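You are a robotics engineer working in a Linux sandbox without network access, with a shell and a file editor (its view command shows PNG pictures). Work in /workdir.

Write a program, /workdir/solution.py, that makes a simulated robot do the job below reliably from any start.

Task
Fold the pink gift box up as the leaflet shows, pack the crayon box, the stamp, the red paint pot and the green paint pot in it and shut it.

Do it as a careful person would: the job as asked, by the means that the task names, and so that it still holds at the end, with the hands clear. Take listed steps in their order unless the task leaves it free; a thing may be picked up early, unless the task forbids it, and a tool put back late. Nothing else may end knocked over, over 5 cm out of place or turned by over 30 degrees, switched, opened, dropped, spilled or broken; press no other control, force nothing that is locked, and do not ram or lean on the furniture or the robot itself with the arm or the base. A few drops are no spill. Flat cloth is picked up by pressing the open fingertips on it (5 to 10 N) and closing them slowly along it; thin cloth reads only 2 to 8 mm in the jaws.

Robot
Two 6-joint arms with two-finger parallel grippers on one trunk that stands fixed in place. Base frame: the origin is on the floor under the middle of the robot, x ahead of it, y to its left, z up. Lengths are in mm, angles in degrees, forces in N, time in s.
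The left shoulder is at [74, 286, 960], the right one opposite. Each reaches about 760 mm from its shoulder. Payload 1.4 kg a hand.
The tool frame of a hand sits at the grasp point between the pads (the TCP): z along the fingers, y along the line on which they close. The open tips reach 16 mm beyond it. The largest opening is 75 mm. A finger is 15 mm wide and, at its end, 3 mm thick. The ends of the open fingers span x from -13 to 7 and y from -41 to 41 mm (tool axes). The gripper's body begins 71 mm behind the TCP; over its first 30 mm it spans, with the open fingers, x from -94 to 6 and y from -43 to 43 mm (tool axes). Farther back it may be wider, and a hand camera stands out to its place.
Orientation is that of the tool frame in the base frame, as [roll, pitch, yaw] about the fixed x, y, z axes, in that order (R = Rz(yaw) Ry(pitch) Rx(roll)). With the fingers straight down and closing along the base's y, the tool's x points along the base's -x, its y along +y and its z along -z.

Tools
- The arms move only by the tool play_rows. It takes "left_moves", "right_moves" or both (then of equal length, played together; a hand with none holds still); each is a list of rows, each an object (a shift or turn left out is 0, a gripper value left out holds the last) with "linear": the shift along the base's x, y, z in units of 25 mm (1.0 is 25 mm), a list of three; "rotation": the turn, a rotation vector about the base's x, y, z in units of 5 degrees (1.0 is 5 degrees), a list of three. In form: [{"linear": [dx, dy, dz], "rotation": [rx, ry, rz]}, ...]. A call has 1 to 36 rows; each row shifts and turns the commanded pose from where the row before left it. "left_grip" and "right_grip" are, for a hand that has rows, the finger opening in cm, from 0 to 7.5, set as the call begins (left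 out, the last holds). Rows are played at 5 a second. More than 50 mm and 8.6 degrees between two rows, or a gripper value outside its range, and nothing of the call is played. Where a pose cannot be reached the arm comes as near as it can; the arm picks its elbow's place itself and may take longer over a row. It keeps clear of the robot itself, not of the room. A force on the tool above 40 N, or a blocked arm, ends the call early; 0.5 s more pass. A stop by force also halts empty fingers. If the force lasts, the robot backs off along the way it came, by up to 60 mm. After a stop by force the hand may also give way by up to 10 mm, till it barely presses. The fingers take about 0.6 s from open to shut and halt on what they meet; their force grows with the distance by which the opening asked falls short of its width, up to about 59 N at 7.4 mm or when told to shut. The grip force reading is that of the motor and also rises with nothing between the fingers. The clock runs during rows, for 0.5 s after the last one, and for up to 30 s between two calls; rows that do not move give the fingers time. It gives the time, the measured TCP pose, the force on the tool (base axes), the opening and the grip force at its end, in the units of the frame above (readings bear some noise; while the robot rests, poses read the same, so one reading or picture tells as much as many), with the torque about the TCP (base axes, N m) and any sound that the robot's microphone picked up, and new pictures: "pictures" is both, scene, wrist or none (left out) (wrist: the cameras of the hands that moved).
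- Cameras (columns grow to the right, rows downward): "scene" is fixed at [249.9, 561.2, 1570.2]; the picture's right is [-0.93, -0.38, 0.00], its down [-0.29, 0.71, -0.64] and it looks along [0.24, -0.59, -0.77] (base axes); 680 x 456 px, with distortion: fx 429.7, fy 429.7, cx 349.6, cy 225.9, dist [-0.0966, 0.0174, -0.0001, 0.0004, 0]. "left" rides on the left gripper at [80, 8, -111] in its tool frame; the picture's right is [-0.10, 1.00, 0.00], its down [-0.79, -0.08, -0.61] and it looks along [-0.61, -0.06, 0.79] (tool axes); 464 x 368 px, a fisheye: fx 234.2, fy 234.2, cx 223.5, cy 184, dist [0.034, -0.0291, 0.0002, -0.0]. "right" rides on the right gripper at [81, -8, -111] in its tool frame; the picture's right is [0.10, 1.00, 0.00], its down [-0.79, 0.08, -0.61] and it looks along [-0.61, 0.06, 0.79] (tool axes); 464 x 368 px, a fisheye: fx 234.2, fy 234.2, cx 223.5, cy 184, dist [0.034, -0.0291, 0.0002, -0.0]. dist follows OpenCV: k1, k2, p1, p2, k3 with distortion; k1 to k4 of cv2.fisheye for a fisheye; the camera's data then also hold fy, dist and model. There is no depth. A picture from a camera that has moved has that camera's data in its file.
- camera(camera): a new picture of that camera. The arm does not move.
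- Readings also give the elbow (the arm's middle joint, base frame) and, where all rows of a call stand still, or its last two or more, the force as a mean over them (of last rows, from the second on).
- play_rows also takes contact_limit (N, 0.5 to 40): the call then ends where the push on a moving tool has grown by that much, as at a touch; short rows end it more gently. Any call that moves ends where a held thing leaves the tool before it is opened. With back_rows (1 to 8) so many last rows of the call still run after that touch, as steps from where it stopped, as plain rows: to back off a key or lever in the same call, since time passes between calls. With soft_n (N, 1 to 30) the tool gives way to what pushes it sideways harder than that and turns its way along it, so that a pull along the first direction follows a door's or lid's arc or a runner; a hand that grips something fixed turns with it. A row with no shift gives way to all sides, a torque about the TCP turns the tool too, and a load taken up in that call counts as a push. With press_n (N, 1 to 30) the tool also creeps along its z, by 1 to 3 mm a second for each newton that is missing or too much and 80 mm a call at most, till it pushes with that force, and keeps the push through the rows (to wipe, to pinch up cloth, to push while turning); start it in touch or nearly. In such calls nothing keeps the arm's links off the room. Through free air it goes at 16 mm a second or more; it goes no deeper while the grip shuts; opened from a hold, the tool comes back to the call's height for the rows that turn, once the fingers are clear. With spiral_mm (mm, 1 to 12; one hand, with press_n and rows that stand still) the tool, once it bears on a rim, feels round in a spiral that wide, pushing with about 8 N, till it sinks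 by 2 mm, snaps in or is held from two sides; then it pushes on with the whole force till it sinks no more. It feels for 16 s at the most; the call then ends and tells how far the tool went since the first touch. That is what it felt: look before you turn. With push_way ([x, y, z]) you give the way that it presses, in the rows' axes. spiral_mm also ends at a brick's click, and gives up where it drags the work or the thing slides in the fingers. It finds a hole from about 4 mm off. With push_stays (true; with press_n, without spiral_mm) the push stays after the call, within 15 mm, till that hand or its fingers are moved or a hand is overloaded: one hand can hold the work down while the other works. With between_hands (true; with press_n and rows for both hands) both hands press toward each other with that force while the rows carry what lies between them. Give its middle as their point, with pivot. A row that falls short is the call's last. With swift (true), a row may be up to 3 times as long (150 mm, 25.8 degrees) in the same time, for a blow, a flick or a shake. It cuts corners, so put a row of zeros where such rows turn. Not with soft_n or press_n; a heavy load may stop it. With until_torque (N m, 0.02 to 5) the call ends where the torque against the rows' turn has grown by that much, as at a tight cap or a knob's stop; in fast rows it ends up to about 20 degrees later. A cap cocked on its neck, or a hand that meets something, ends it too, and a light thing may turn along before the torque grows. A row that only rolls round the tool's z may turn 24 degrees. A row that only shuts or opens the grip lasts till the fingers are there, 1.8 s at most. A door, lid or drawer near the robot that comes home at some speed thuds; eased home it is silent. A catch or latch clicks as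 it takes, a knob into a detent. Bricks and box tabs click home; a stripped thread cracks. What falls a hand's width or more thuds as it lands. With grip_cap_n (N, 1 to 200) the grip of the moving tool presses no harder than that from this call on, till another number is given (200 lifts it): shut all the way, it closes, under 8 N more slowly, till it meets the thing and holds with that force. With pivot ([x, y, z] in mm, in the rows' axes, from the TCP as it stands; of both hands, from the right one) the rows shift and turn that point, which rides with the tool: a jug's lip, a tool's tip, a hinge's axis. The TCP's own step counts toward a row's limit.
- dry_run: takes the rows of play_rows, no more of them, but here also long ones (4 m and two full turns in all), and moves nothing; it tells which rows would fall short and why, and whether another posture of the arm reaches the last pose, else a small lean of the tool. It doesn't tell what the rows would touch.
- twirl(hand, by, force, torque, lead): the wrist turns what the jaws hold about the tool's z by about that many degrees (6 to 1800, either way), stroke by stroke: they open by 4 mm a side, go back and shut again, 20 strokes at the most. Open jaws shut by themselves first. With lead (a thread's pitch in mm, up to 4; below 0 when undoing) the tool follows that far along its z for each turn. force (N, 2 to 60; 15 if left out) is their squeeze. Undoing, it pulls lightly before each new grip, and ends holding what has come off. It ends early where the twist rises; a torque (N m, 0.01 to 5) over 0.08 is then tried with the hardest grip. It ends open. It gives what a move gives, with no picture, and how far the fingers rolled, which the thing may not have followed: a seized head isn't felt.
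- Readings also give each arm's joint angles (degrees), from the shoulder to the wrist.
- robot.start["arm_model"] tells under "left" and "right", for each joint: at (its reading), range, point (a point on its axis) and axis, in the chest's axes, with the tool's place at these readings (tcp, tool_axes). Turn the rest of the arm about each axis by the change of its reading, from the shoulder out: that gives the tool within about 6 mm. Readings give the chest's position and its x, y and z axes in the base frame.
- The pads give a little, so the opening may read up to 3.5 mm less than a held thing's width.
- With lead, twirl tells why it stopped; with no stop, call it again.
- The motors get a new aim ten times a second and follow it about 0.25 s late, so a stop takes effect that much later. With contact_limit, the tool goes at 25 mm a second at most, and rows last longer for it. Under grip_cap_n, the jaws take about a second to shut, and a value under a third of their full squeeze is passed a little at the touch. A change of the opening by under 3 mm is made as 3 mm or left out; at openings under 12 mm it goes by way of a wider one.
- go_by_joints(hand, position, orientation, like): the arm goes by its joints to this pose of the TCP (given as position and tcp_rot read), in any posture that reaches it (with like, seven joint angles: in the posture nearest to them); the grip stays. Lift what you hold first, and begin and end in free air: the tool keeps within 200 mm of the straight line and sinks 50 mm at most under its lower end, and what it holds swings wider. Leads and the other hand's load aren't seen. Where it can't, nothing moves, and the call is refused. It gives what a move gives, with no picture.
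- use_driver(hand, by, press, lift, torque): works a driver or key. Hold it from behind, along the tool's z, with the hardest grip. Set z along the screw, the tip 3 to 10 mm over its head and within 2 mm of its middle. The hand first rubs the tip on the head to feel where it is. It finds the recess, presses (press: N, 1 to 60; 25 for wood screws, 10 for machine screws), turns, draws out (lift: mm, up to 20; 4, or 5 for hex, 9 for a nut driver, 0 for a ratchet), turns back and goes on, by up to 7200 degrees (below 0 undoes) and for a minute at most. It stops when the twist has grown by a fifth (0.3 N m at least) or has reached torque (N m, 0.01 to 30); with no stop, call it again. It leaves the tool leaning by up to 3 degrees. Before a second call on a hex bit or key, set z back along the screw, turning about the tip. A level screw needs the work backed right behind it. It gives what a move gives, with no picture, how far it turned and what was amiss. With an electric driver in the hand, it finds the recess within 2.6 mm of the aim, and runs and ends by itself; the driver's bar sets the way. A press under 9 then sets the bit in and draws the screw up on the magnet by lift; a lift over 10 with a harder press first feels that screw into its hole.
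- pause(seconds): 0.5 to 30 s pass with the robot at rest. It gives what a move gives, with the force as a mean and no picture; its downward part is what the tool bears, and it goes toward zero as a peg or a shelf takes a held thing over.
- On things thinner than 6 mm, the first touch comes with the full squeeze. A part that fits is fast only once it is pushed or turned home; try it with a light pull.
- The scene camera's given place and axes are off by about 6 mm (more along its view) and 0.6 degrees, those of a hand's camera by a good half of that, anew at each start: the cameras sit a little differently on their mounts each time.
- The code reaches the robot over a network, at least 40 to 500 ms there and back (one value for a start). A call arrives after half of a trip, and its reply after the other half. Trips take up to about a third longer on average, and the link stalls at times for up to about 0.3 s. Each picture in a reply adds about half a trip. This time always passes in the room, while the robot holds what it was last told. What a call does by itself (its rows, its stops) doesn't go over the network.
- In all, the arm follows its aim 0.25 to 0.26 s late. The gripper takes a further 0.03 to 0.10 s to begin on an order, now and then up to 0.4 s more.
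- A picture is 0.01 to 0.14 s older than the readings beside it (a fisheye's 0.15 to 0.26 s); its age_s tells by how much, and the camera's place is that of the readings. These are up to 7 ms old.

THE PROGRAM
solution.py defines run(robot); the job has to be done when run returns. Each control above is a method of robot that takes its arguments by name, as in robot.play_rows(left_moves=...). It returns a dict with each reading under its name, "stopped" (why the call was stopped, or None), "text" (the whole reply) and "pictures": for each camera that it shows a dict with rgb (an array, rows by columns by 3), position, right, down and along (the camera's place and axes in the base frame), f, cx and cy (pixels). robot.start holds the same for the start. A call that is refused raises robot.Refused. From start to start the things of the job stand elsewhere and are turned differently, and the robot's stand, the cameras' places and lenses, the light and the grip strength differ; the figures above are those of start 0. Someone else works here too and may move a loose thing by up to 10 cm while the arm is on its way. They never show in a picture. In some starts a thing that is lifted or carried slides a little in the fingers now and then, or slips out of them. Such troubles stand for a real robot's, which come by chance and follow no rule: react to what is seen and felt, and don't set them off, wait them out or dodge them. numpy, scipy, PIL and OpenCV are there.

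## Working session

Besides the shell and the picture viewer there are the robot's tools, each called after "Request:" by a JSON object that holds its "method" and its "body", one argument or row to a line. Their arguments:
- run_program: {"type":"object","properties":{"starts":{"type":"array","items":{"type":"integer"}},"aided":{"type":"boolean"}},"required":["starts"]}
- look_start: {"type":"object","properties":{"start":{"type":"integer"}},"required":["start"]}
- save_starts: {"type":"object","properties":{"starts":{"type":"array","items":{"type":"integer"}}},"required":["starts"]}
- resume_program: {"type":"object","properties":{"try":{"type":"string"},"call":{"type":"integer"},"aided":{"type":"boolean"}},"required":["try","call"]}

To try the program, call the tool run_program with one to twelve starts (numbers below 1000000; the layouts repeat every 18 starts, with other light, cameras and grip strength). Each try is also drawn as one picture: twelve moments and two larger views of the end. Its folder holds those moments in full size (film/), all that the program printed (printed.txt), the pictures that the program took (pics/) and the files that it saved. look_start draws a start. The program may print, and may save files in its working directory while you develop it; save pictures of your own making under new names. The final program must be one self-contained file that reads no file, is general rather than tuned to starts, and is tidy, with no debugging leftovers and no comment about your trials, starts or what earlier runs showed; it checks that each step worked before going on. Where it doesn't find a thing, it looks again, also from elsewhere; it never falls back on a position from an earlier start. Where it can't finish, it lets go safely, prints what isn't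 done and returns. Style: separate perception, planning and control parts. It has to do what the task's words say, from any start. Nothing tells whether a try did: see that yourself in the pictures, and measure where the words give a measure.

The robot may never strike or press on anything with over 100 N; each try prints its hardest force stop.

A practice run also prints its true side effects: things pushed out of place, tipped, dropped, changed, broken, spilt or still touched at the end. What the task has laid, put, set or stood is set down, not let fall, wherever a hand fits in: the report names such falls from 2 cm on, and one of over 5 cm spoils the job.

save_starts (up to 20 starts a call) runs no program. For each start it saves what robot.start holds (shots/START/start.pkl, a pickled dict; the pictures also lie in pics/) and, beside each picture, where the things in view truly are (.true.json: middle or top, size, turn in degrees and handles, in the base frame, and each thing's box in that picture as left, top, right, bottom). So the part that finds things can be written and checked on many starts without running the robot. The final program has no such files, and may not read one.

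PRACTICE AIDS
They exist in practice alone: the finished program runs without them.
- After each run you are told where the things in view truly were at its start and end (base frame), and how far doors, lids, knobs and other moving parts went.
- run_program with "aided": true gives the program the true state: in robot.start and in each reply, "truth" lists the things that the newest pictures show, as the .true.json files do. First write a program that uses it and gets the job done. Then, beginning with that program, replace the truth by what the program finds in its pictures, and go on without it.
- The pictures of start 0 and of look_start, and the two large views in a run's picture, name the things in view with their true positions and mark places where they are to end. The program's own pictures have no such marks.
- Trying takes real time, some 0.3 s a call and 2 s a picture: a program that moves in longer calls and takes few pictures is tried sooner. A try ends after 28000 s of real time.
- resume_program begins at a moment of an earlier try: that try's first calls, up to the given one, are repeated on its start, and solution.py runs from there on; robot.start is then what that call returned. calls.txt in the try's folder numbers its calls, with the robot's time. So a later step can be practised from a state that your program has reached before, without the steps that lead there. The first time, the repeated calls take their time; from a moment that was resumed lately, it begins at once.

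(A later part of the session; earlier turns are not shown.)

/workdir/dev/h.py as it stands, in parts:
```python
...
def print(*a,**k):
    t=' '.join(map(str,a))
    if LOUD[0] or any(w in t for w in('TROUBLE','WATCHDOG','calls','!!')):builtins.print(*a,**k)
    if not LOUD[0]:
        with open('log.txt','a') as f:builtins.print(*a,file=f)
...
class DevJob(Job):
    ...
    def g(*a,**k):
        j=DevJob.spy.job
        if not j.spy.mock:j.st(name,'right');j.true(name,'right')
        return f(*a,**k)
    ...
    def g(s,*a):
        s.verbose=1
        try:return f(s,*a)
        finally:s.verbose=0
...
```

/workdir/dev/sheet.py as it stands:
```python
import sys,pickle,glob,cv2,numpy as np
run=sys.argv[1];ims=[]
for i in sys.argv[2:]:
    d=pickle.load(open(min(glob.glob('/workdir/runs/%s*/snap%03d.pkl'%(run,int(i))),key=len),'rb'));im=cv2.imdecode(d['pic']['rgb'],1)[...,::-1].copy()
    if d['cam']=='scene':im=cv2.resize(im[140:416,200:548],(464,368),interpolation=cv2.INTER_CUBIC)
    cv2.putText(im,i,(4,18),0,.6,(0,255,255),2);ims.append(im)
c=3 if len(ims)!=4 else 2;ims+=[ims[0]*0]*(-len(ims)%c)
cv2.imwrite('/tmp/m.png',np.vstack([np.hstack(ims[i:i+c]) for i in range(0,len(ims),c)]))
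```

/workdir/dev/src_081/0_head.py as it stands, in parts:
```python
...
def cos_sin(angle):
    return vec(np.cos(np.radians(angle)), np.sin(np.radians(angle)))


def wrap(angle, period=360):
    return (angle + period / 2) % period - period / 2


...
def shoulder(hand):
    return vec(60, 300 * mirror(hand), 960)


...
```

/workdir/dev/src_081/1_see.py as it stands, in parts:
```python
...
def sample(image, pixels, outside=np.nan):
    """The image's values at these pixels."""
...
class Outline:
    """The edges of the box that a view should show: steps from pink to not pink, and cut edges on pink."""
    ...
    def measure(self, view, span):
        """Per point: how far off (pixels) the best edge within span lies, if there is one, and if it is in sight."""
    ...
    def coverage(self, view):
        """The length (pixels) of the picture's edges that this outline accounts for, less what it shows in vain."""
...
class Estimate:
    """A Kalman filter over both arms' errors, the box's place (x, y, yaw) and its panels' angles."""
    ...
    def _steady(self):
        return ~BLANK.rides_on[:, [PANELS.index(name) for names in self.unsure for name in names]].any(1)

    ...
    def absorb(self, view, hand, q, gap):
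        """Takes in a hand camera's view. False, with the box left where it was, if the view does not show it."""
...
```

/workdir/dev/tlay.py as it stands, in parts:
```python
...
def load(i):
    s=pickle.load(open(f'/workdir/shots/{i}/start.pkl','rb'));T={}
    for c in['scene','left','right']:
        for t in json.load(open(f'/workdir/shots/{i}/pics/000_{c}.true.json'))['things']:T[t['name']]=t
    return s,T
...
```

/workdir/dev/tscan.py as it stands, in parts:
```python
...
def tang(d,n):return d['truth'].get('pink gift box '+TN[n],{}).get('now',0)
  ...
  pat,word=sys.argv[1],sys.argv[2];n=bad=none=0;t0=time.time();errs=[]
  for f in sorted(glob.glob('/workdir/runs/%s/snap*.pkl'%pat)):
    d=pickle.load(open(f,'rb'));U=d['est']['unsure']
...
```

```bash
cd /workdir; grep -H -A1 'wall_seat r' runs/07[5-9]*/log.txt runs/081*/log.txt | grep -v '^--' | sed 's/runs.//; s/.log.txt.//' | cut -c1-135 | paste - - | sed 's/wall_seat r//; s/[0-9]*_start[0-9]* TRUE[0-9]* wall_seat//' | cut -c1-190
```

```text
076_start18    tip [ 2.7 70.6 11.4] lean [-0.2  0.6] F [8.3 7.  2.4] gap 8.7 gf 43.3 t446	 [ 366.  127. -181.] z 741.0 top=72 inner=108 s-=88 s+=88
076_start20    tip [ 1.8 71.8 14. ] lean [0.1 1.1] F [-9.7 -9.6 -0.1] gap 8.6 gf 53.7 t464	 [ 353.  137. -181.] z 741.0 front=90 top=72 inner=108 s-=88
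076_start21    tip [ 3.5 72.5 13. ] lean [-0.5  0.6] F [0.1 0.7 2.1] gap 8.5 gf 47.4 t448	 [ 364.  136. -180.] z 741.0 front=90 top=73 inner=108 s-=88 s+=88
076_start22    tip [ 2.8 71.6 13.5] lean [-0.1  0.4] F [-6.8 -9.4  1.3] gap 8.4 gf 46.7 t449	 [ 374.  132. -180.] z 741.0 top=74 inner=107 s-=88 s+=89
076_start23    tip [ 1.5 69.3 11. ] lean [0.3 0.9] F [-2.3 -3.8  2. ] gap 8.6 gf 47.6 t483	 [ 366.  142. -180.] z 741.0 front=90 top=73 inner=107 s-=88 s+=88
076_start25    tip [ 2.  71.  12.9] lean [-0.3  0.7] F [3.6 2.8 0.6] gap 9.1 gf 26.8 t539	 [ 366.  142. -180.] z 741.0 front=90 top=73 inner=107 s-=88 s+=88
076_start26    tip [ 4.2 70.5 13.9] lean [-0.5  0.4] F [-9.  -9.   1.2] gap 8.5 gf 50.3 t471	 [ 355.  127. -180.] z 741.0 front=90 top=73 inner=107 s-=88 s+=88
076_start27    tip [ 3.4 71.3 11.8] lean [0.2 0.4] F [9.8 9.5 2.3] gap 8.6 gf 47.0 t502	 [ 371.  137. -180.] z 741.0 front=90 top=73 inner=108 s-=88 s+=88
076_start31    tip [ 2.4 69.6 14.8] lean [0.1 0.9] F [1.2 4.8 2.2] gap 8.6 gf 43.4 t458	 [ 371.  135. -180.] z 741.0 front=90 top=72 inner=108 s-=88 s+=89
076_start32    tip [ 2.2 70.8 12.6] lean [-0.1  0.7] F [1.3 0.6 2.8] gap 8.5 gf 54.9 t415	 [ 357.  134. -180.] z 741.0 top=72 inner=108 s-=88
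076_start33    tip [ 2.1 72.6  9.9] lean [-0.1  0.1] F [-4.2 -4.4  1.9] gap 8.5 gf 53.1 t527	 [ 352.  139. -181.] z 741.0 front=90 top=72 inner=108 s-=88 s+=88
076_start47    tip [ 2.  71.9  5.5] lean [0.6 0.2] F [-2.3 -4.  -1.8] gap 8.4 gf 52.9 t460	 [ 367.  138. -180.] z 741.0 top=69 inner=111
076_start47    tip [ 0.2 69.9  6.5] lean [1.2 0.3] F [-3.2 -4.8 -0.6] gap 8.4 gf 53.1 t556	 [ 366.  138. -181.] z 741.0 front=90 top=64 inner=116
076_start47    tip [ 2.2 67.2  6. ] lean [0.6 0.5] F [-2.8 -3.7  0.8] gap 8.4 gf 53.7 t662	 [ 364.  138. -181.] z 741.0 front=90 top=64 inner=116 s-=89
076_start47    tip [ 2.  76.   5.2] lean [ 0.7 -0.8] F [-6.5 -5.3 -1.6] gap 8.4 gf 52.5 t713	 [ 364.  132. -183.] z 741.0 front=90 top=63 inner=117 s-=88
076_start47    tip [ 0.3 69.7  5. ] lean [1.1 0.5] F [-2.7 -3.4  0.5] gap 8.4 gf 53.5 t792	 [ 363.  137. -183.] z 741.0 front=90 top=63 inner=117 s-=88 s+=88
079_start19    tip [ 3.3 70.2 11.8] lean [-0.3  0.5] F [ -9.1 -10.2  -0.4] gap 8.5 gf 43.7 t536	 [ 368.  138. -180.] z 741.0 top=72 inner=108 s-=88 s+=88
079_start24    tip [ 3.1 73.6  3.6] lean [-0.1 -0.5] F [-3.2 -3.3  0.3] gap 8.6 gf 51.4 t524	 [ 359.  138. -179.] z 741.0 front=90 top=80 inner=101 s-=89 s+=89
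079_start28    tip [ 4.5 75.7  7.1] lean [-0.4 -0.6] F [1.2 2.1 0.3] gap 8.4 gf 53.1 t572	 [ 358.  133. -181.] z 741.0 front=90 top=69 inner=111 s-=88 s+=88
079_start30    tip [ 3.3 69.9 12.6] lean [-0.5  0.4] F [-0.7 -0.9  1.5] gap 8.5 gf 45.7 t547	 [ 367.  132. -180.] z 741.0 top=72 inner=109 s-=88
079_start34    tip [ 0.3 74.2  9.2] lean [ 0.7 -0.4] F [-2.6 -3.4  1.4] gap 8.3 gf 49.8 t595	 [ 365.  133. -181.] z 741.0 front=90 top=69 inner=111
079_start35    tip [ 5.  71.5 12.9] lean [-0.9  0.7] F [8.1 8.2 2.8] gap 8.6 gf 43.4 t619	 [ 358.  139. -180.] z 741.0 front=90 top=72 inner=109 s-=88
079_start37    tip [ 2.8 72.1 11.9] lean [0.3 0.5] F [-0.7 -0.6  2.8] gap 8.6 gf 48.1 t563	 [ 370.  139. -181.] z 741.0 front=90 top=72 inner=108
079_start42    tip [ 4.3 72.  11.7] lean [-0.5  0.2] F [ 0.  -0.3  1.1] gap 8.6 gf 40.2 t567	 [ 359.  139. -180.] z 741.0 top=71 inner=109 s-=88
079_start46    tip [ 3.5 70.6  9.9] lean [-0.3  1. ] F [-4.2 -3.3  1. ] gap 8.4 gf 53.3 t531	 [ 353.  133. -181.] z 741.0 front=90 top=72 inner=108 s-=88
079_start48    tip [ 4.  71.2 13.2] lean [-0.8  0.8] F [-1.4 -2.2  2.7] gap 8.6 gf 50.9 t496	 [ 367.  136. -180.] z 741.0 front=90 top=72 inner=108 s-=88 s+=88
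079_start51    tip [ 2.4 70.3 12.4] lean [-0.1  0.9] F [-8.2 -8.7  0.1] gap 8.6 gf 52.7 t481	 [ 360.  142. -180.] z 741.0 top=73 inner=108 s-=88 s+=88
079_start65    tip [ 3.1 71.2 12.8] lean [-0.3  0.6] F [-2.2 -1.9  1.3] gap 8.5 gf 43.2 t508	 [ 371.  140. -179.] z 741.0 front=90 top=69 inner=111 s-=88
081_start103    tip [ 4.1 71.4 11.5] lean [-0.2  0.3] F [0.6 1.4 3.6] gap 8.6 gf 45.5 t620	 [ 373.  137. -180.] z 741.0 top=72 inner=108 s-=88 s+=91
081_start105    tip [ 2.8 70.7 10. ] lean [-0.2  0.7] F [-1.8 -2.1  1.7] gap 8.6 gf 38.0 t495	 [ 353.  139. -180.] z 741.0 front=90 top=72 inner=108 s-=88 s+=88
081_start109    tip [ 3.6 74.1  5.6] lean [-0.3 -0.3] F [-0.5 -0.6  0.4] gap 8.6 gf 44.2 t537	 [ 366.  139. -181.] z 742.0 front=90 top=78 inner=102 s-=89 s+=89
081_start112    tip [ 3.6 74.   5.9] lean [ 0.5 -0.4] F [3.3 3.8 0.9] gap 8.5 gf 48.1 t538	 [ 372.  128. -181.] z 741.0 front=90 top=72 inner=108
081_start113    tip [ 3.5 70.1 13.6] lean [-0.4  1. ] F [-9.1 -8.7  0.9] gap 8.6 gf 44.3 t498	 [ 372.  137. -180.] z 741.0 top=70 inner=110 s-=88
081_start114    tip [ 3.3 71.9 12.3] lean [-0.5  0.5] F [-0.1  0.9  2. ] gap 8.5 gf 51.1 t480	 [ 357.  143. -179.] z 741.0 front=90 top=73 inner=107 s-=88 s+=88
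081_start115    tip [ 3.8 71.2 13. ] lean [-0.9  0.7] F [5.5 4.9 2.6] gap 8.7 gf 46.2 t522	 [ 364.  145. -180.] z 741.0 front=90 top=73 inner=107 s-=88 s+=88
081_start116    tip [ 2.4 71.7 12.5] lean [0.2 0.2] F [-3.8 -4.2  3.7] gap 8.7 gf 45.2 t616	 [ 353.  127. -181.] z 741.0 top=72 inner=108 s-=88
081_start117    tip [ 6.2 74.8  4.1] lean [-0.5 -0.7] F [8.4 9.  1.2] gap 8.3 gf 50.4 t512	 [ 377.  130. -181.] z 742.0 front=90 top=70 inner=110
081_start120    tip [ 5.2 69.8 12.7] lean [-1.3  0.6] F [4.  7.1 2.4] gap 8.4 gf 39.7 t518	 [ 370.  134. -180.] z 741.0 top=69 inner=111 s-=88
081_start122    tip [ 2.4 70.9 13.1] lean [-0.5  0.6] F [-2.3 -1.7  2.3] gap 8.4 gf 54.3 t482	 [ 355.  136. -180.] z 741.0 top=73 inner=108 s-=88
081_start126    tip [ 2.6 69.1  7.8] lean [0.5 0.2] F [ 0.1 -2.7  0.8] gap 8.5 gf 47.8 t556	 [ 366.  134. -181.] z 741.0 front=90 top=69 inner=111
```

```bash
cd /workdir; for f in runs/079*/log.txt runs/081*/log.txt; do echo -n "$(echo $f | cut -c6-18) "; awk '/== fold_front_wall/{p=1} /== raise_back/{p=0} p' $f | grep -E 'heard|left the tool|wall_seat r|wall_release r|squeezed|TRUE.*wall_release' | sed -E 's/.*heard: /H:/; s/.*left the tool.*/L/; s/.*wall_seat r tip \[([^]]*)\].*/S[\1]/; s/.*wall_release r.*/R/; s/.*TRUE.*(top=[0-9]*).*/\1/; s/.*TRUE.*//; s/ *squeezed//' | tr '\n' ' ' | cut -c1-150; echo; done
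```

```text
079_start19/l S[ 3.3 70.2 11.8] H:click, click R top=82  True 

079_start24/l L S[ 3.1 73.6  3.6] H:click, click R   True 

079_start28/l L L S[ 4.5 75.7  7.1] R top=76  True H:click, click 

079_start30/l S[ 3.3 69.9 12.6] H:click, click R top=81  True 

079_start34/l L S[ 0.3 74.2  9.2] H:click, click R top=81  True 

079_start35/l S[ 5.  71.5 12.9] H:click, click R top=81  True 

079_start37/l L S[ 2.8 72.1 11.9] H:click, click R top=83  True 

079_start42/l S[ 4.3 72.  11.7] H:click, click R top=81  True 

079_start46/l S[ 3.5 70.6  9.9] H:click, click R top=82  True 

079_start48/l S[ 4.  71.2 13.2] H:click, click R top=81  True 

079_start51/l S[ 2.4 70.3 12.4] H:click, click R top=81  True 

079_start65/l S[ 3.1 71.2 12.8] H:click, click R top=82  True 

081_start103/ L S[ 4.1 71.4 11.5] H:click, click R top=82  True 

081_start105/ S[ 2.8 70.7 10. ] R   True H:click, click 

081_start109/ L L S[ 3.6 74.1  5.6] H:click, click R top=80  True 

081_start112/ L L L L L L S[ 3.6 74.   5.9] H:click, click R top=80  True 

081_start113/ S[ 3.5 70.1 13.6] H:click, click R top=81  True 

081_start114/ S[ 3.3 71.9 12.3] H:click, click R top=80  True 

081_start115/ S[ 3.8 71.2 13. ] H:click, click R top=81  True 

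081_start116/ L S[ 2.4 71.7 12.5] H:click, click R top=83  True 

081_start117/ L L S[ 6.2 74.8  4.1] R top=72  True 

081_start120/ S[ 5.2 69.8 12.7] R top=76  True H:click, click 

081_start122/ S[ 2.4 70.9 13.1] H:click, click R top=82  True 

081_start126/ L L S[ 2.6 69.1  7.8] H:click, click R top=81  True 
```

```bash
cd /workdir; for s in 126 116; do echo ==== $s; grep -v '^   f ' runs/081_start$s/log.txt | cut -c1-160 | awk '/== pack_goods/{p=1} p' | head -48; done
```

```text
==== 126
== pack_goods call 448 t 688.2
 spot77 t693 green None  true [510.0, -340.0, 763.0] tilt 0
 spot78 t697 green TOPPLED [ 500.2 -321.3    8. ] 0  err [-9.8 18.7] 0 true [510.0, -340.0, 763.0] tilt 0
 spot79 t702 green [ 507.7 -334.8    8. ] 0  err [-2.3  5.2] 0 true [510.0, -340.0, 763.0] tilt 0
  carry green tool z [ 12.8   7.4 -55.3] margin 44
  FORCED DROP False 0.65 [439.9 -99.6  75.7] [-87.1 151.9]
 spot80 t718 green [ 419.2 -108.8    8. ] 0  err [-9.8  6.2] 0 true [429.0, -115.0, 755.0] tilt 0
 spot81 t721 green [ 416.2 -108.8    8. ] 0  err [-12.8   6.2] 0 true [429.0, -115.0, 755.0] tilt 0
  carry green tool z [ 14.8  -0.  -55.3] margin 51
 see82 t736 r ok 0.83 [-6.1  6.7  0.6] 
 spot83 t738 green [410.2  22.8   2.6] 0 [-56.5  31.4] err [-5.8  5.8] 0 true [416.0, 17.0, 758.0] tilt 0
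 spot84 t743 stamp [ 422.7 -295.3    8. ] 87  err [-4.3  6.7] 3 true [427.0, -302.0, 758.0] tilt 0
  carry wood tool z [ 14.8  -0.8 -55.3] margin 59
  FORCED DROP False 0.93 [358.5   5.6  70.4] [-4.9 49.1]
 spot85 t759 stamp None  true [376.0, 22.0, 763.0] tilt 90
 spot86 t763 stamp [372.5  22.5   8. ] 0 [-18.8  32. ] err [-3.5  0.5] -7 true [376.0, 22.0, 763.0] tilt 90
 spot87 t767 stamp None  true [376.0, 22.0, 763.0] tilt 90
 spot88 t771 stamp [372.5  28.5   2.6] 84 [-18.8  26. ] err [-3.5  6.5] -13 true [376.0, 22.0, 763.0] tilt 90
 spot89 t775 stamp None  true [376.0, 22.0, 763.0] tilt 90
 spot90 t779 stamp [372.5  29.5   2.6] 81 [-18.8  25. ] err [-3.5  7.5] -16 true [376.0, 22.0, 763.0] tilt 90
 spot91 t784 stamp None  true [376.0, 22.0, 763.0] tilt 90
 spot92 t788 stamp [372.5  29.5   2.6] 87 [-18.8  25. ] err [-3.5  7.5] -10 true [376.0, 22.0, 763.0] tilt 90
 spot93 t792 stamp None  true [376.0, 22.0, 763.0] tilt 90
 spot94 t796 stamp [372.5  29.5   2.6] 0 [-18.8  25. ] err [-3.5  7.5] -7 true [376.0, 22.0, 763.0] tilt 90
 spot95 t800 stamp None  true [376.0, 22.0, 763.0] tilt 90
 spot96 t804 stamp [372.5  31.    2.6] 78 [-18.7  23.5] err [-3.5  9. ] -19 true [376.0, 22.0, 763.0] tilt 90
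 spot97 t808 stamp None  true [376.0, 22.0, 763.0] tilt 90
 spot98 t812 stamp [374.   30.    2.6] 0 [-20.2  24.5] err [-2.  8.] -7 true [376.0, 22.0, 763.0] tilt 90
 spot99 t817 stamp None  true [376.0, 22.0, 763.0] tilt 90
 spot100 t821 stamp [372.5  29.5   2.6] 87 [-18.8  25. ] err [-3.5  7.5] -10 true [376.0, 22.0, 763.0] tilt 90
 spot101 t825 stamp None  true [376.0, 22.0, 763.0] tilt 90
 spot102 t829 stamp [372.5  31.    2.6] 0 [-18.7  23.5] err [-3.5  9. ] -7 true [376.0, 22.0, 763.0] tilt 90
 spot103 t833 stamp None  true [376.0, 22.0, 763.0] tilt 90
 spot104 t837 stamp [374.   29.5   2.6] 0 [-20.3  25. ] err [-2.   7.5] -7 true [376.0, 22.0, 763.0] tilt 90
TROUBLE the stamp could not be packed
calls 552 t 837.2 real 1569 cpu 28
==== 116
== pack_goods call 474 t 755.8
 spot83 t761 green [ 477.5 -174.     8. ] 0  err [0.5 3. ] 0 true [477.0, -177.0, 763.0] tilt 0
 spot84 t764 green [ 477.5 -171.     8. ] 0  err [0.5 6. ] 0 true [477.0, -177.0, 763.0] tilt 0
  carry green tool z [ 14.8  -0.  -55.3] margin 48
  FORCED DROP True 0.54 [440.  -63.6  90.4] [-84.7 119. ]
 spot85 t783 green TOPPLED [452.5 -41.    8. ] 0  err [0.5 2. ] 0 true [452.0, -43.0, 759.0] tilt 87
 spot86 t787 green TOPPLED [451.  -38.5   8. ] 0  err [-1.   4.5] 0 true [452.0, -43.0, 759.0] tilt 87
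  carry green tool z [ 12.8  -7.4 -55.3] margin 34
 see87 t803 r ok 0.79 [2.1 7.9 0.1] flap 55/61 
 spot88 t804 green TOPPLED [415.2  27.2   2.6] 0 [-56.6  32.9] err [9.2 7.2] 0 true [406.0, 20.0, 762.0] tilt 87
 spot89 t809 stamp [ 569.2 -175.8    8. ] 12  err [1.2 6.2] -3 true [568.0, -182.0, 758.0] tilt 0
  carry wood tool z [ 14.5   3.1 -55.3] margin 23
  FORCED DROP False 0.60 [443.1 -50.2  69.6] [-85.7 109.8]
 spot90 t825 stamp [436.7 -52.3   8. ] 87  err [-2.3  3.7] 1 true [439.0, -56.0, 750.0] tilt 0
 spot91 t830 stamp [441.2 -58.3   8. ] 87  err [ 2.2 -2.3] 1 true [439.0, -56.0, 750.0] tilt 0
  carry wood tool z [  0.8  14.8 -55.3] margin 40
 see92 t848 r ok 0.77 [2.8 7.  0.1] flap 55/61 
 spot93 t849 stamp [360.8  31.5   2.6] 87 [-1.5 28.5] err [0.8 4.5] -1 true [360.0, 27.0, 753.0] tilt 0
 spot94 t854 red p [ 503.3 -241.     8. ] 0  err [-1.7  6. ] 0 true [505.0, -247.0, 763.0] tilt 0
  carry red tool z [ 14.8  -0.  -55.3] margin 47
  FORCED DROP True 0.30 [ 445.3 -158.3   89.8] [-89.  216.9]
 spot95 t872 red p [ 443.3 -163.5    8. ] 0  err [0.3 5.5] 0 true [443.0, -169.0, 763.0] tilt 0
 spot96 t876 red p [ 443.3 -165.     8. ] 0  err [0.3 4. ] 0 true [443.0, -169.0, 763.0] tilt 0
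  carry red tool z [ 14.8  -0.  -55.3] margin 52
 see97 t893 r ok 0.81 [1.9 6.8 0.2] flap 55/61 
 spot98 t895 red p [306.5  30.5   2.6] 0 [52. 30.] err [2.5 5.5] 0 true [304.0, 25.0, 758.0] tilt 0
 spot99 t900 crayo [ 414.5 -235.5    8. ] 114  err [-0.5  6.5] 0 true [415.0, -242.0, 757.0] tilt 0
 spot100 t903 crayo [ 414.5 -234.     8. ] 114  err [-0.5  8. ] 0 true [415.0, -242.0, 757.0] tilt 0
  carry yellow tool z [  0.    0.  -57.3] margin 41
  FORCED DROP False 0.78 [371.2  22.4  69. ] [-12.9  37.2]
 spot101 t919 crayo [372.   14.5   2.6] 177 [-13.8  45.1] err [4.  2.5] -1 true [368.0, 12.0, 781.0] tilt 16
 spot102 t922 crayo [373.5  13.    2.6] 174 [-15.3  46.6] err [5.5 1. ] -4 true [368.0, 12.0, 781.0] tilt 16
  carry yellow tool z [  0.    0.  -57.3] margin 25
   MARGIN right 1.5 [  0.  -33.   69.6] [48.6 72.4 25.5 82.1 90.  49.4]
 see103 t942 r NO 0.59 [ 10.9 -72.2   0.2] back 41/54 lid 11/16 flap 55/61 
 spot104 t944 crayo [381.8  94.3   2.6] 177 [-22.5 -34.8] err [26.8  3.3] -1 true [355.0, 91.0, 780.0] tilt 16
 spot105 t950 red p None  true [290.0, 103.0, 758.0] tilt 0
 spot106 t955 red p None  true [290.0, 103.0, 758.0] tilt 0
 spot107 t959 red p [292.9 107.8   2.6] 0 [ 66.7 -47.1] err [2.9 4.8] 0 true [290.0, 103.0, 758.0] tilt 0
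 spot108 t965 red p None  true [290.0, 103.0, 758.0] tilt 0
 spot109 t970 red p None  true [290.0, 103.0, 758.0] tilt 0
 spot110 t974 red p [291.4 108.8   2.6] 0 [ 68.2 -48. ] err [1.4 5.8] 0 true [290.0, 103.0, 758.0] tilt 0
 spot111 t979 red p [291.4 108.8   2.6] 0 [ 68.2 -48. ] err [1.4 5.8] 0 true [290.0, 103.0, 758.0] tilt 0
  carry red tool z [  7.4  12.8 -55.3] margin 44
 spot112 t992 red p [298.9 107.3   2.6] 0 [ 60.7 -46.6] err [2.9 4.3] 0 true [296.0, 103.0, 758.0] tilt 0
 spot113 t995 red p [298.9 107.3   2.6] 0 [ 60.7 -46.6] err [2.9 4.3] 0 true [296.0, 103.0, 758.0] tilt 0
  carry red tool z [  0.   14.8 -55.3] margin 41
 see114 t1016 r NO 0.15 [ 34.9 103.8  92.2] 
```

```bash
cd /workdir; python dev/sheet.py 081_start126 85 86 87 ; cp /tmp/m.png /tmp/a.png; python dev/sheet.py 081_start103 106 107 108; python -c "
import cv2,numpy as np
cv2.imwrite('/tmp/m.png',np.vstack([cv2.imread('/tmp/a.png'),cv2.imread('/tmp/m.png')]))"; cat dev/tlay.py | head -40; ls shots
```

```text
import sys;sys.path.insert(0,'/workdir/dev')
from h import *
import json
def load(i):
    s=pickle.load(open(f'/workdir/shots/{i}/start.pkl','rb'));T={}
    for c in['scene','left','right']:
        for t in json.load(open(f'/workdir/shots/{i}/pics/000_{c}.true.json'))['things']:T[t['name']]=t
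    return s,T
if __name__=='__main__':
  ims=[]
  for i in range(18):
    s,T=load(i);v=View(s['pictures']['scene']);xe=table_edge(v);b=T.get('goods board');tb=true_box(T);tb[2]=wrap(tb[2])
    p,q=(vec(*T[n]['centre']) for n in('stamp','crayon box'));u=unit((q-p)*[1,1,0]);C=np.array([p+.485*(q-p)+sx*130*u+sy*80*np.cross(UP,u) for sx in(1,-1) for sy in(1,-1)])
    print(i,'edge',xe,'box',tb,'board top corners',C[np.argsort(-C[:,1])[:2],:2].round().tolist(),'crayon',T['crayon box']['centre'][:2],T['crayon box']['yaw'])
    xs=np.arange(100,850,3.);ys=np.arange(-450,750,3.);im=np.ascontiguousarray(plan_view(v,v.rgb,xs,ys,0)[...,::-1].astype(np.uint8));im[int((xe-100)/3),::3]=(0,0,255)
    cv2.putText(im,str(i),(2,16),0,.6,(0,255,255),2);ims.append(im[::-1,::-1])
  cv2.imwrite('/tmp/m.png',np.vstack([np.hstack((ims+[ims[0]*0]*2)[i:i+4]) for i in range(0,20,4)]))
0
1
10
11
12
13
14
15
16
17
2
3
4
5
6
7
8
9
```

View /tmp/m.png

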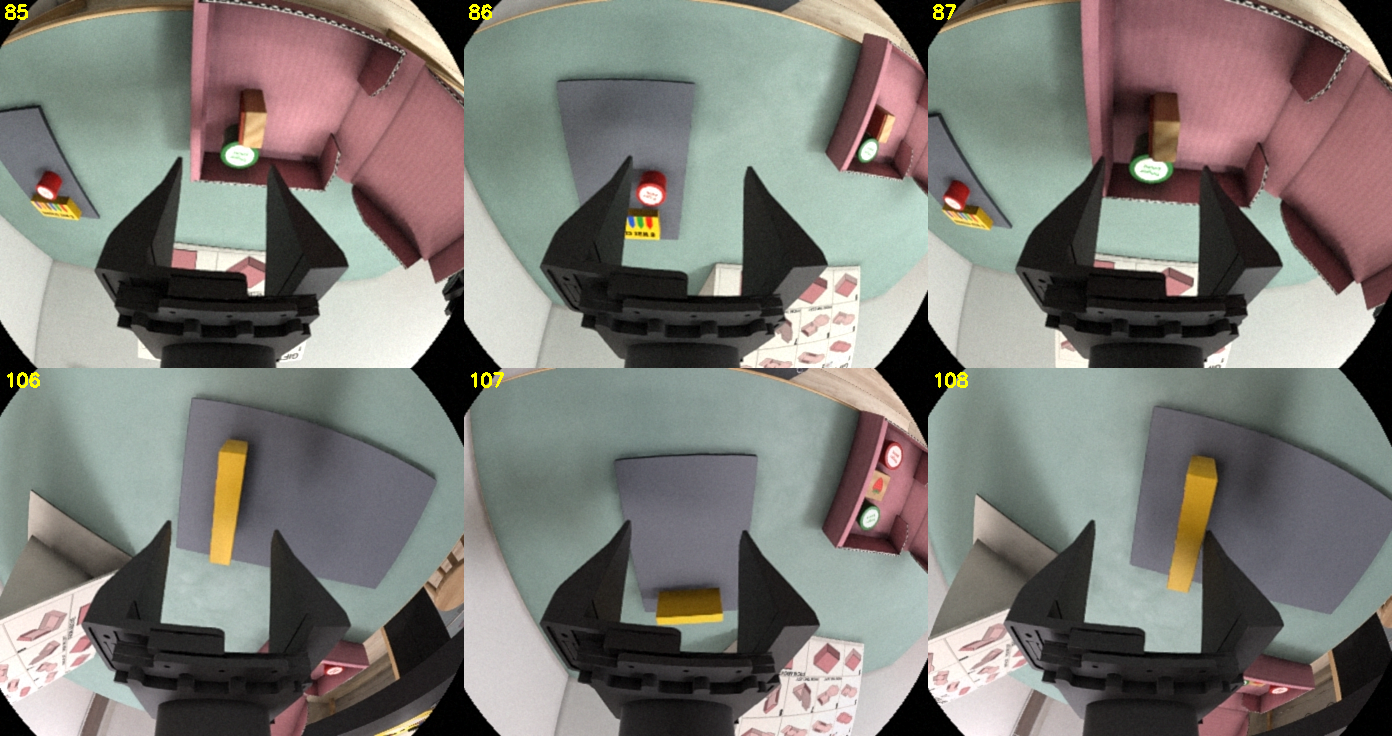

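```bash
cd /workdir; grep -h -A4 'spot.*crayo' runs/081_start105/log.txt | cut -c1-150 | head; cat > /tmp/lay.py <<'E'
import sys;sys.path.insert(0,'/workdir/dev')
from tlay import *
import builtins
for i in range(18):
    s,T=load(i);th={n:Thing(g,vec(*T[n]['centre'][:2],8),T[n]['yaw']%(g.period or 1)) for n,g in GOODS.items()}
    out=[]
    for n in('crayon box','stamp'):
        c=th[n];f=c.place[:2]+np.outer([-1,1],cos_sin(c.yaw+90))*(c.good.width/2+14)
        room=min(np.linalg.norm(x-o.place[:2])-20 for x in f for k,o in th.items() if k!=n and k!='crayon box')
        r=c.place[:2]-shoulder('right')[:2];out.append('%s r=%.0f radial %.0f room %.0f'%(n[:5],np.linalg.norm(r),abs(wrap(np.degrees(np.arctan2(r[1],r[0]))-c.yaw-90,180)),room))
    builtins.print(i,out,[round(np.linalg.norm(th[n].place[:2]-shoulder('right')[:2])) for n in GOODS])
E
python /tmp/lay.py
```

```text
 spot88 t697 crayo [ 610.  -270.5    8. ] 99  err [-10.   18.5] 1 true [620.0, -289.0, 757.0] tilt 0
 spot89 t703 crayo [ 650.5 -282.5    8. ] 99  err [30.5  6.5] 1 true [620.0, -289.0, 757.0] tilt 0
 spot90 t706 crayo [ 643. -290.    8.] 99  err [23. -1.] 1 true [620.0, -289.0, 757.0] tilt 0
  carry yellow tool z [ 15.8   0.5 -55.1] margin 21
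 see91 t724 r ok 0.74 [16.8 10.3  0.3] 
 spot92 t726 crayo [350.6  91.3   2.6] 0 [  3. -27.] err [15.6 10.3] 0 true [335.0, 81.0, 752.0] tilt 0
 TRUE93 pack_goods [ 337.   54. -180.] z 741.0 back=38 be+=94
== shut_lid call 517 t 725.7
  -- lower_lid call 517
   f l [ -4. -28.  73.] lag [ 4.  6. -1.] F [ 1.  -2.3] gap 70 gf 0
0 ['crayo r=532 radial 3 room 35', 'stamp r=367 radial 6 room 40'] [452, 367, 451, 532]
1 ['crayo r=477 radial 6 room 35', 'stamp r=316 radial 70 room 60'] [391, 316, 406, 477]
2 ['crayo r=461 radial 19 room 36', 'stamp r=313 radial 39 room 39'] [371, 313, 404, 461]
3 ['crayo r=492 radial 15 room 35', 'stamp r=331 radial 78 room 60'] [423, 331, 404, 492]
4 ['crayo r=489 radial 0 room 35', 'stamp r=326 radial 11 room 40'] [407, 326, 413, 489]
5 ['crayo r=548 radial 13 room 36', 'stamp r=392 radial 28 room 40'] [459, 392, 482, 548]
6 ['crayo r=338 radial 3 room 36', 'stamp r=504 radial 84 room 60'] [422, 504, 422, 338]
7 ['crayo r=435 radial 8 room 36', 'stamp r=274 radial 23 room 40'] [347, 274, 365, 435]
8 ['crayo r=359 radial 15 room 35', 'stamp r=522 radial 88 room 59'] [435, 522, 448, 359]
9 ['crayo r=279 radial 0 room 36', 'stamp r=444 radial 8 room 39'] [365, 444, 362, 279]
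10 ['crayo r=467 radial 27 room 35', 'stamp r=334 radial 50 room 39'] [377, 334, 422, 467]
11 ['crayo r=415 radial 4 room 35', 'stamp r=250 radial 5 room 40'] [336, 250, 335, 415]
12 ['crayo r=516 radial 5 room 35', 'stamp r=354 radial 18 room 40'] [431, 354, 444, 516]
13 ['crayo r=552 radial 0 room 35', 'stamp r=388 radial 80 room 60'] [470, 388, 475, 552]
14 ['crayo r=542 radial 9 room 36', 'stamp r=383 radial 23 room 40'] [454, 383, 473, 542]
15 ['crayo r=560 radial 7 room 36', 'stamp r=395 radial 0 room 41'] [483, 395, 476, 560]
16 ['crayo r=506 radial 2 room 35', 'stamp r=341 radial 13 room 41'] [423, 341, 429, 506]
17 ['crayo r=430 radial 19 room 36', 'stamp r=284 radial 41 room 40'] [340, 284, 374, 430]
```

```bash
cd /workdir; cat > /tmp/scanv.py <<'E'
import sys;sys.path.insert(0,'/workdir/dev')
from tscan import *
import builtins,h
P=builtins.print
class Done(Exception):pass
REC=[]
def scan(self,view,state,names):
    index = [PANELS.index(name) for name in names]
    own, shapes = BLANK.rides_on[:, index].any(1), np.tile(state[self.ANGLES], (len(self.unsure[names]), 1))
    shapes[:, index] = self.unsure[names]
    off = abs(shapes - self.mean[self.ANGLES])[:, index].max(1)
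    st=Outline(view,state[self.BOX],state[self.ANGLES],self._steady());e,f,s=st.measure(view,3.0)
    canvas=np.ones(view.value.shape,np.uint8)
    ends=(st.pixel+st.normal*e[:,None])[:,None]+st.tangent[:,None]*[[-3],[3]]
    cv2.polylines(canvas,ends[f&s].round().astype(np.int32),False,0,1)
    dist=cv2.distanceTransform(canvas,cv2.DIST_L2,3)
    rows=[]
    for shape in shapes:
        o=Outline(view,state[self.BOX],shape,own);e,f,s=o.measure(view,3.0);dd=sample(dist,o.pixel+o.normal*e[:,None],99) if len(e) else e
        w=f*s*(1-.5*(e/3)**2)
        rows.append([w.sum(),s.sum()]+[x for r in(2,3.5) for x in((w*(dd>r)).sum(),(s*~(f&(dd<=r))).sum())])
    rows=np.array(rows);cov={}
    for k in(0,2,4):
        merit=rows[:,k:k+2]@[1,-.3]-off/30
        for i in(np.argmax(np.where(off < 15, merit, -np.inf)), np.argmax(merit)):
            if i not in cov:cov[i]=Outline(view, state[self.BOX], shapes[i], own | self._steady()).coverage(view)
    REC.append(dict(f=CUR[0],names=names,choices=shapes[:,index],off=off,rows=rows,cov=cov,true=[tang(CUR[1],n) for n in names],fresh=0))
    merit=rows[:,:2]@[1,-.3]-off/30;best=max(np.argmax(np.where(off < 15, merit, -np.inf)), np.argmax(merit),key=cov.get)
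    return shapes[best,index] if merit[best]>3 else None
Estimate._scan=scan
part=int(sys.argv[1]);runs=sorted(sum((glob.glob('/workdir/runs/%s_*'%r) for r in('075','076','079','081')),[]))[part::2]
for run in runs:
    for f in sorted(glob.glob(run+'/snap*.pkl')):
        d=pickle.load(open(f,'rb'))
        if d['cam']=='scene' or not d['est']['unsure']:continue
        try:
            d,E,v,a=load(f);CUR=[f,d];E.absorb(v,*a)
        except Exception as e:P(f,repr(e))
    pickle.dump(REC,open('/tmp/scan%d.pkl'%part,'wb'))
P(len(REC))
E
(timeout 560 python /tmp/scanv.py 0 > /tmp/s0.txt 2>&1 &  timeout 560 python /tmp/scanv.py 1 > /tmp/s1.txt 2>&1; wait); tail -n 3 /tmp/s0.txt /tmp/s1.txt
```

```text
==> /tmp/s0.txt <==
789

==> /tmp/s1.txt <==
820
```

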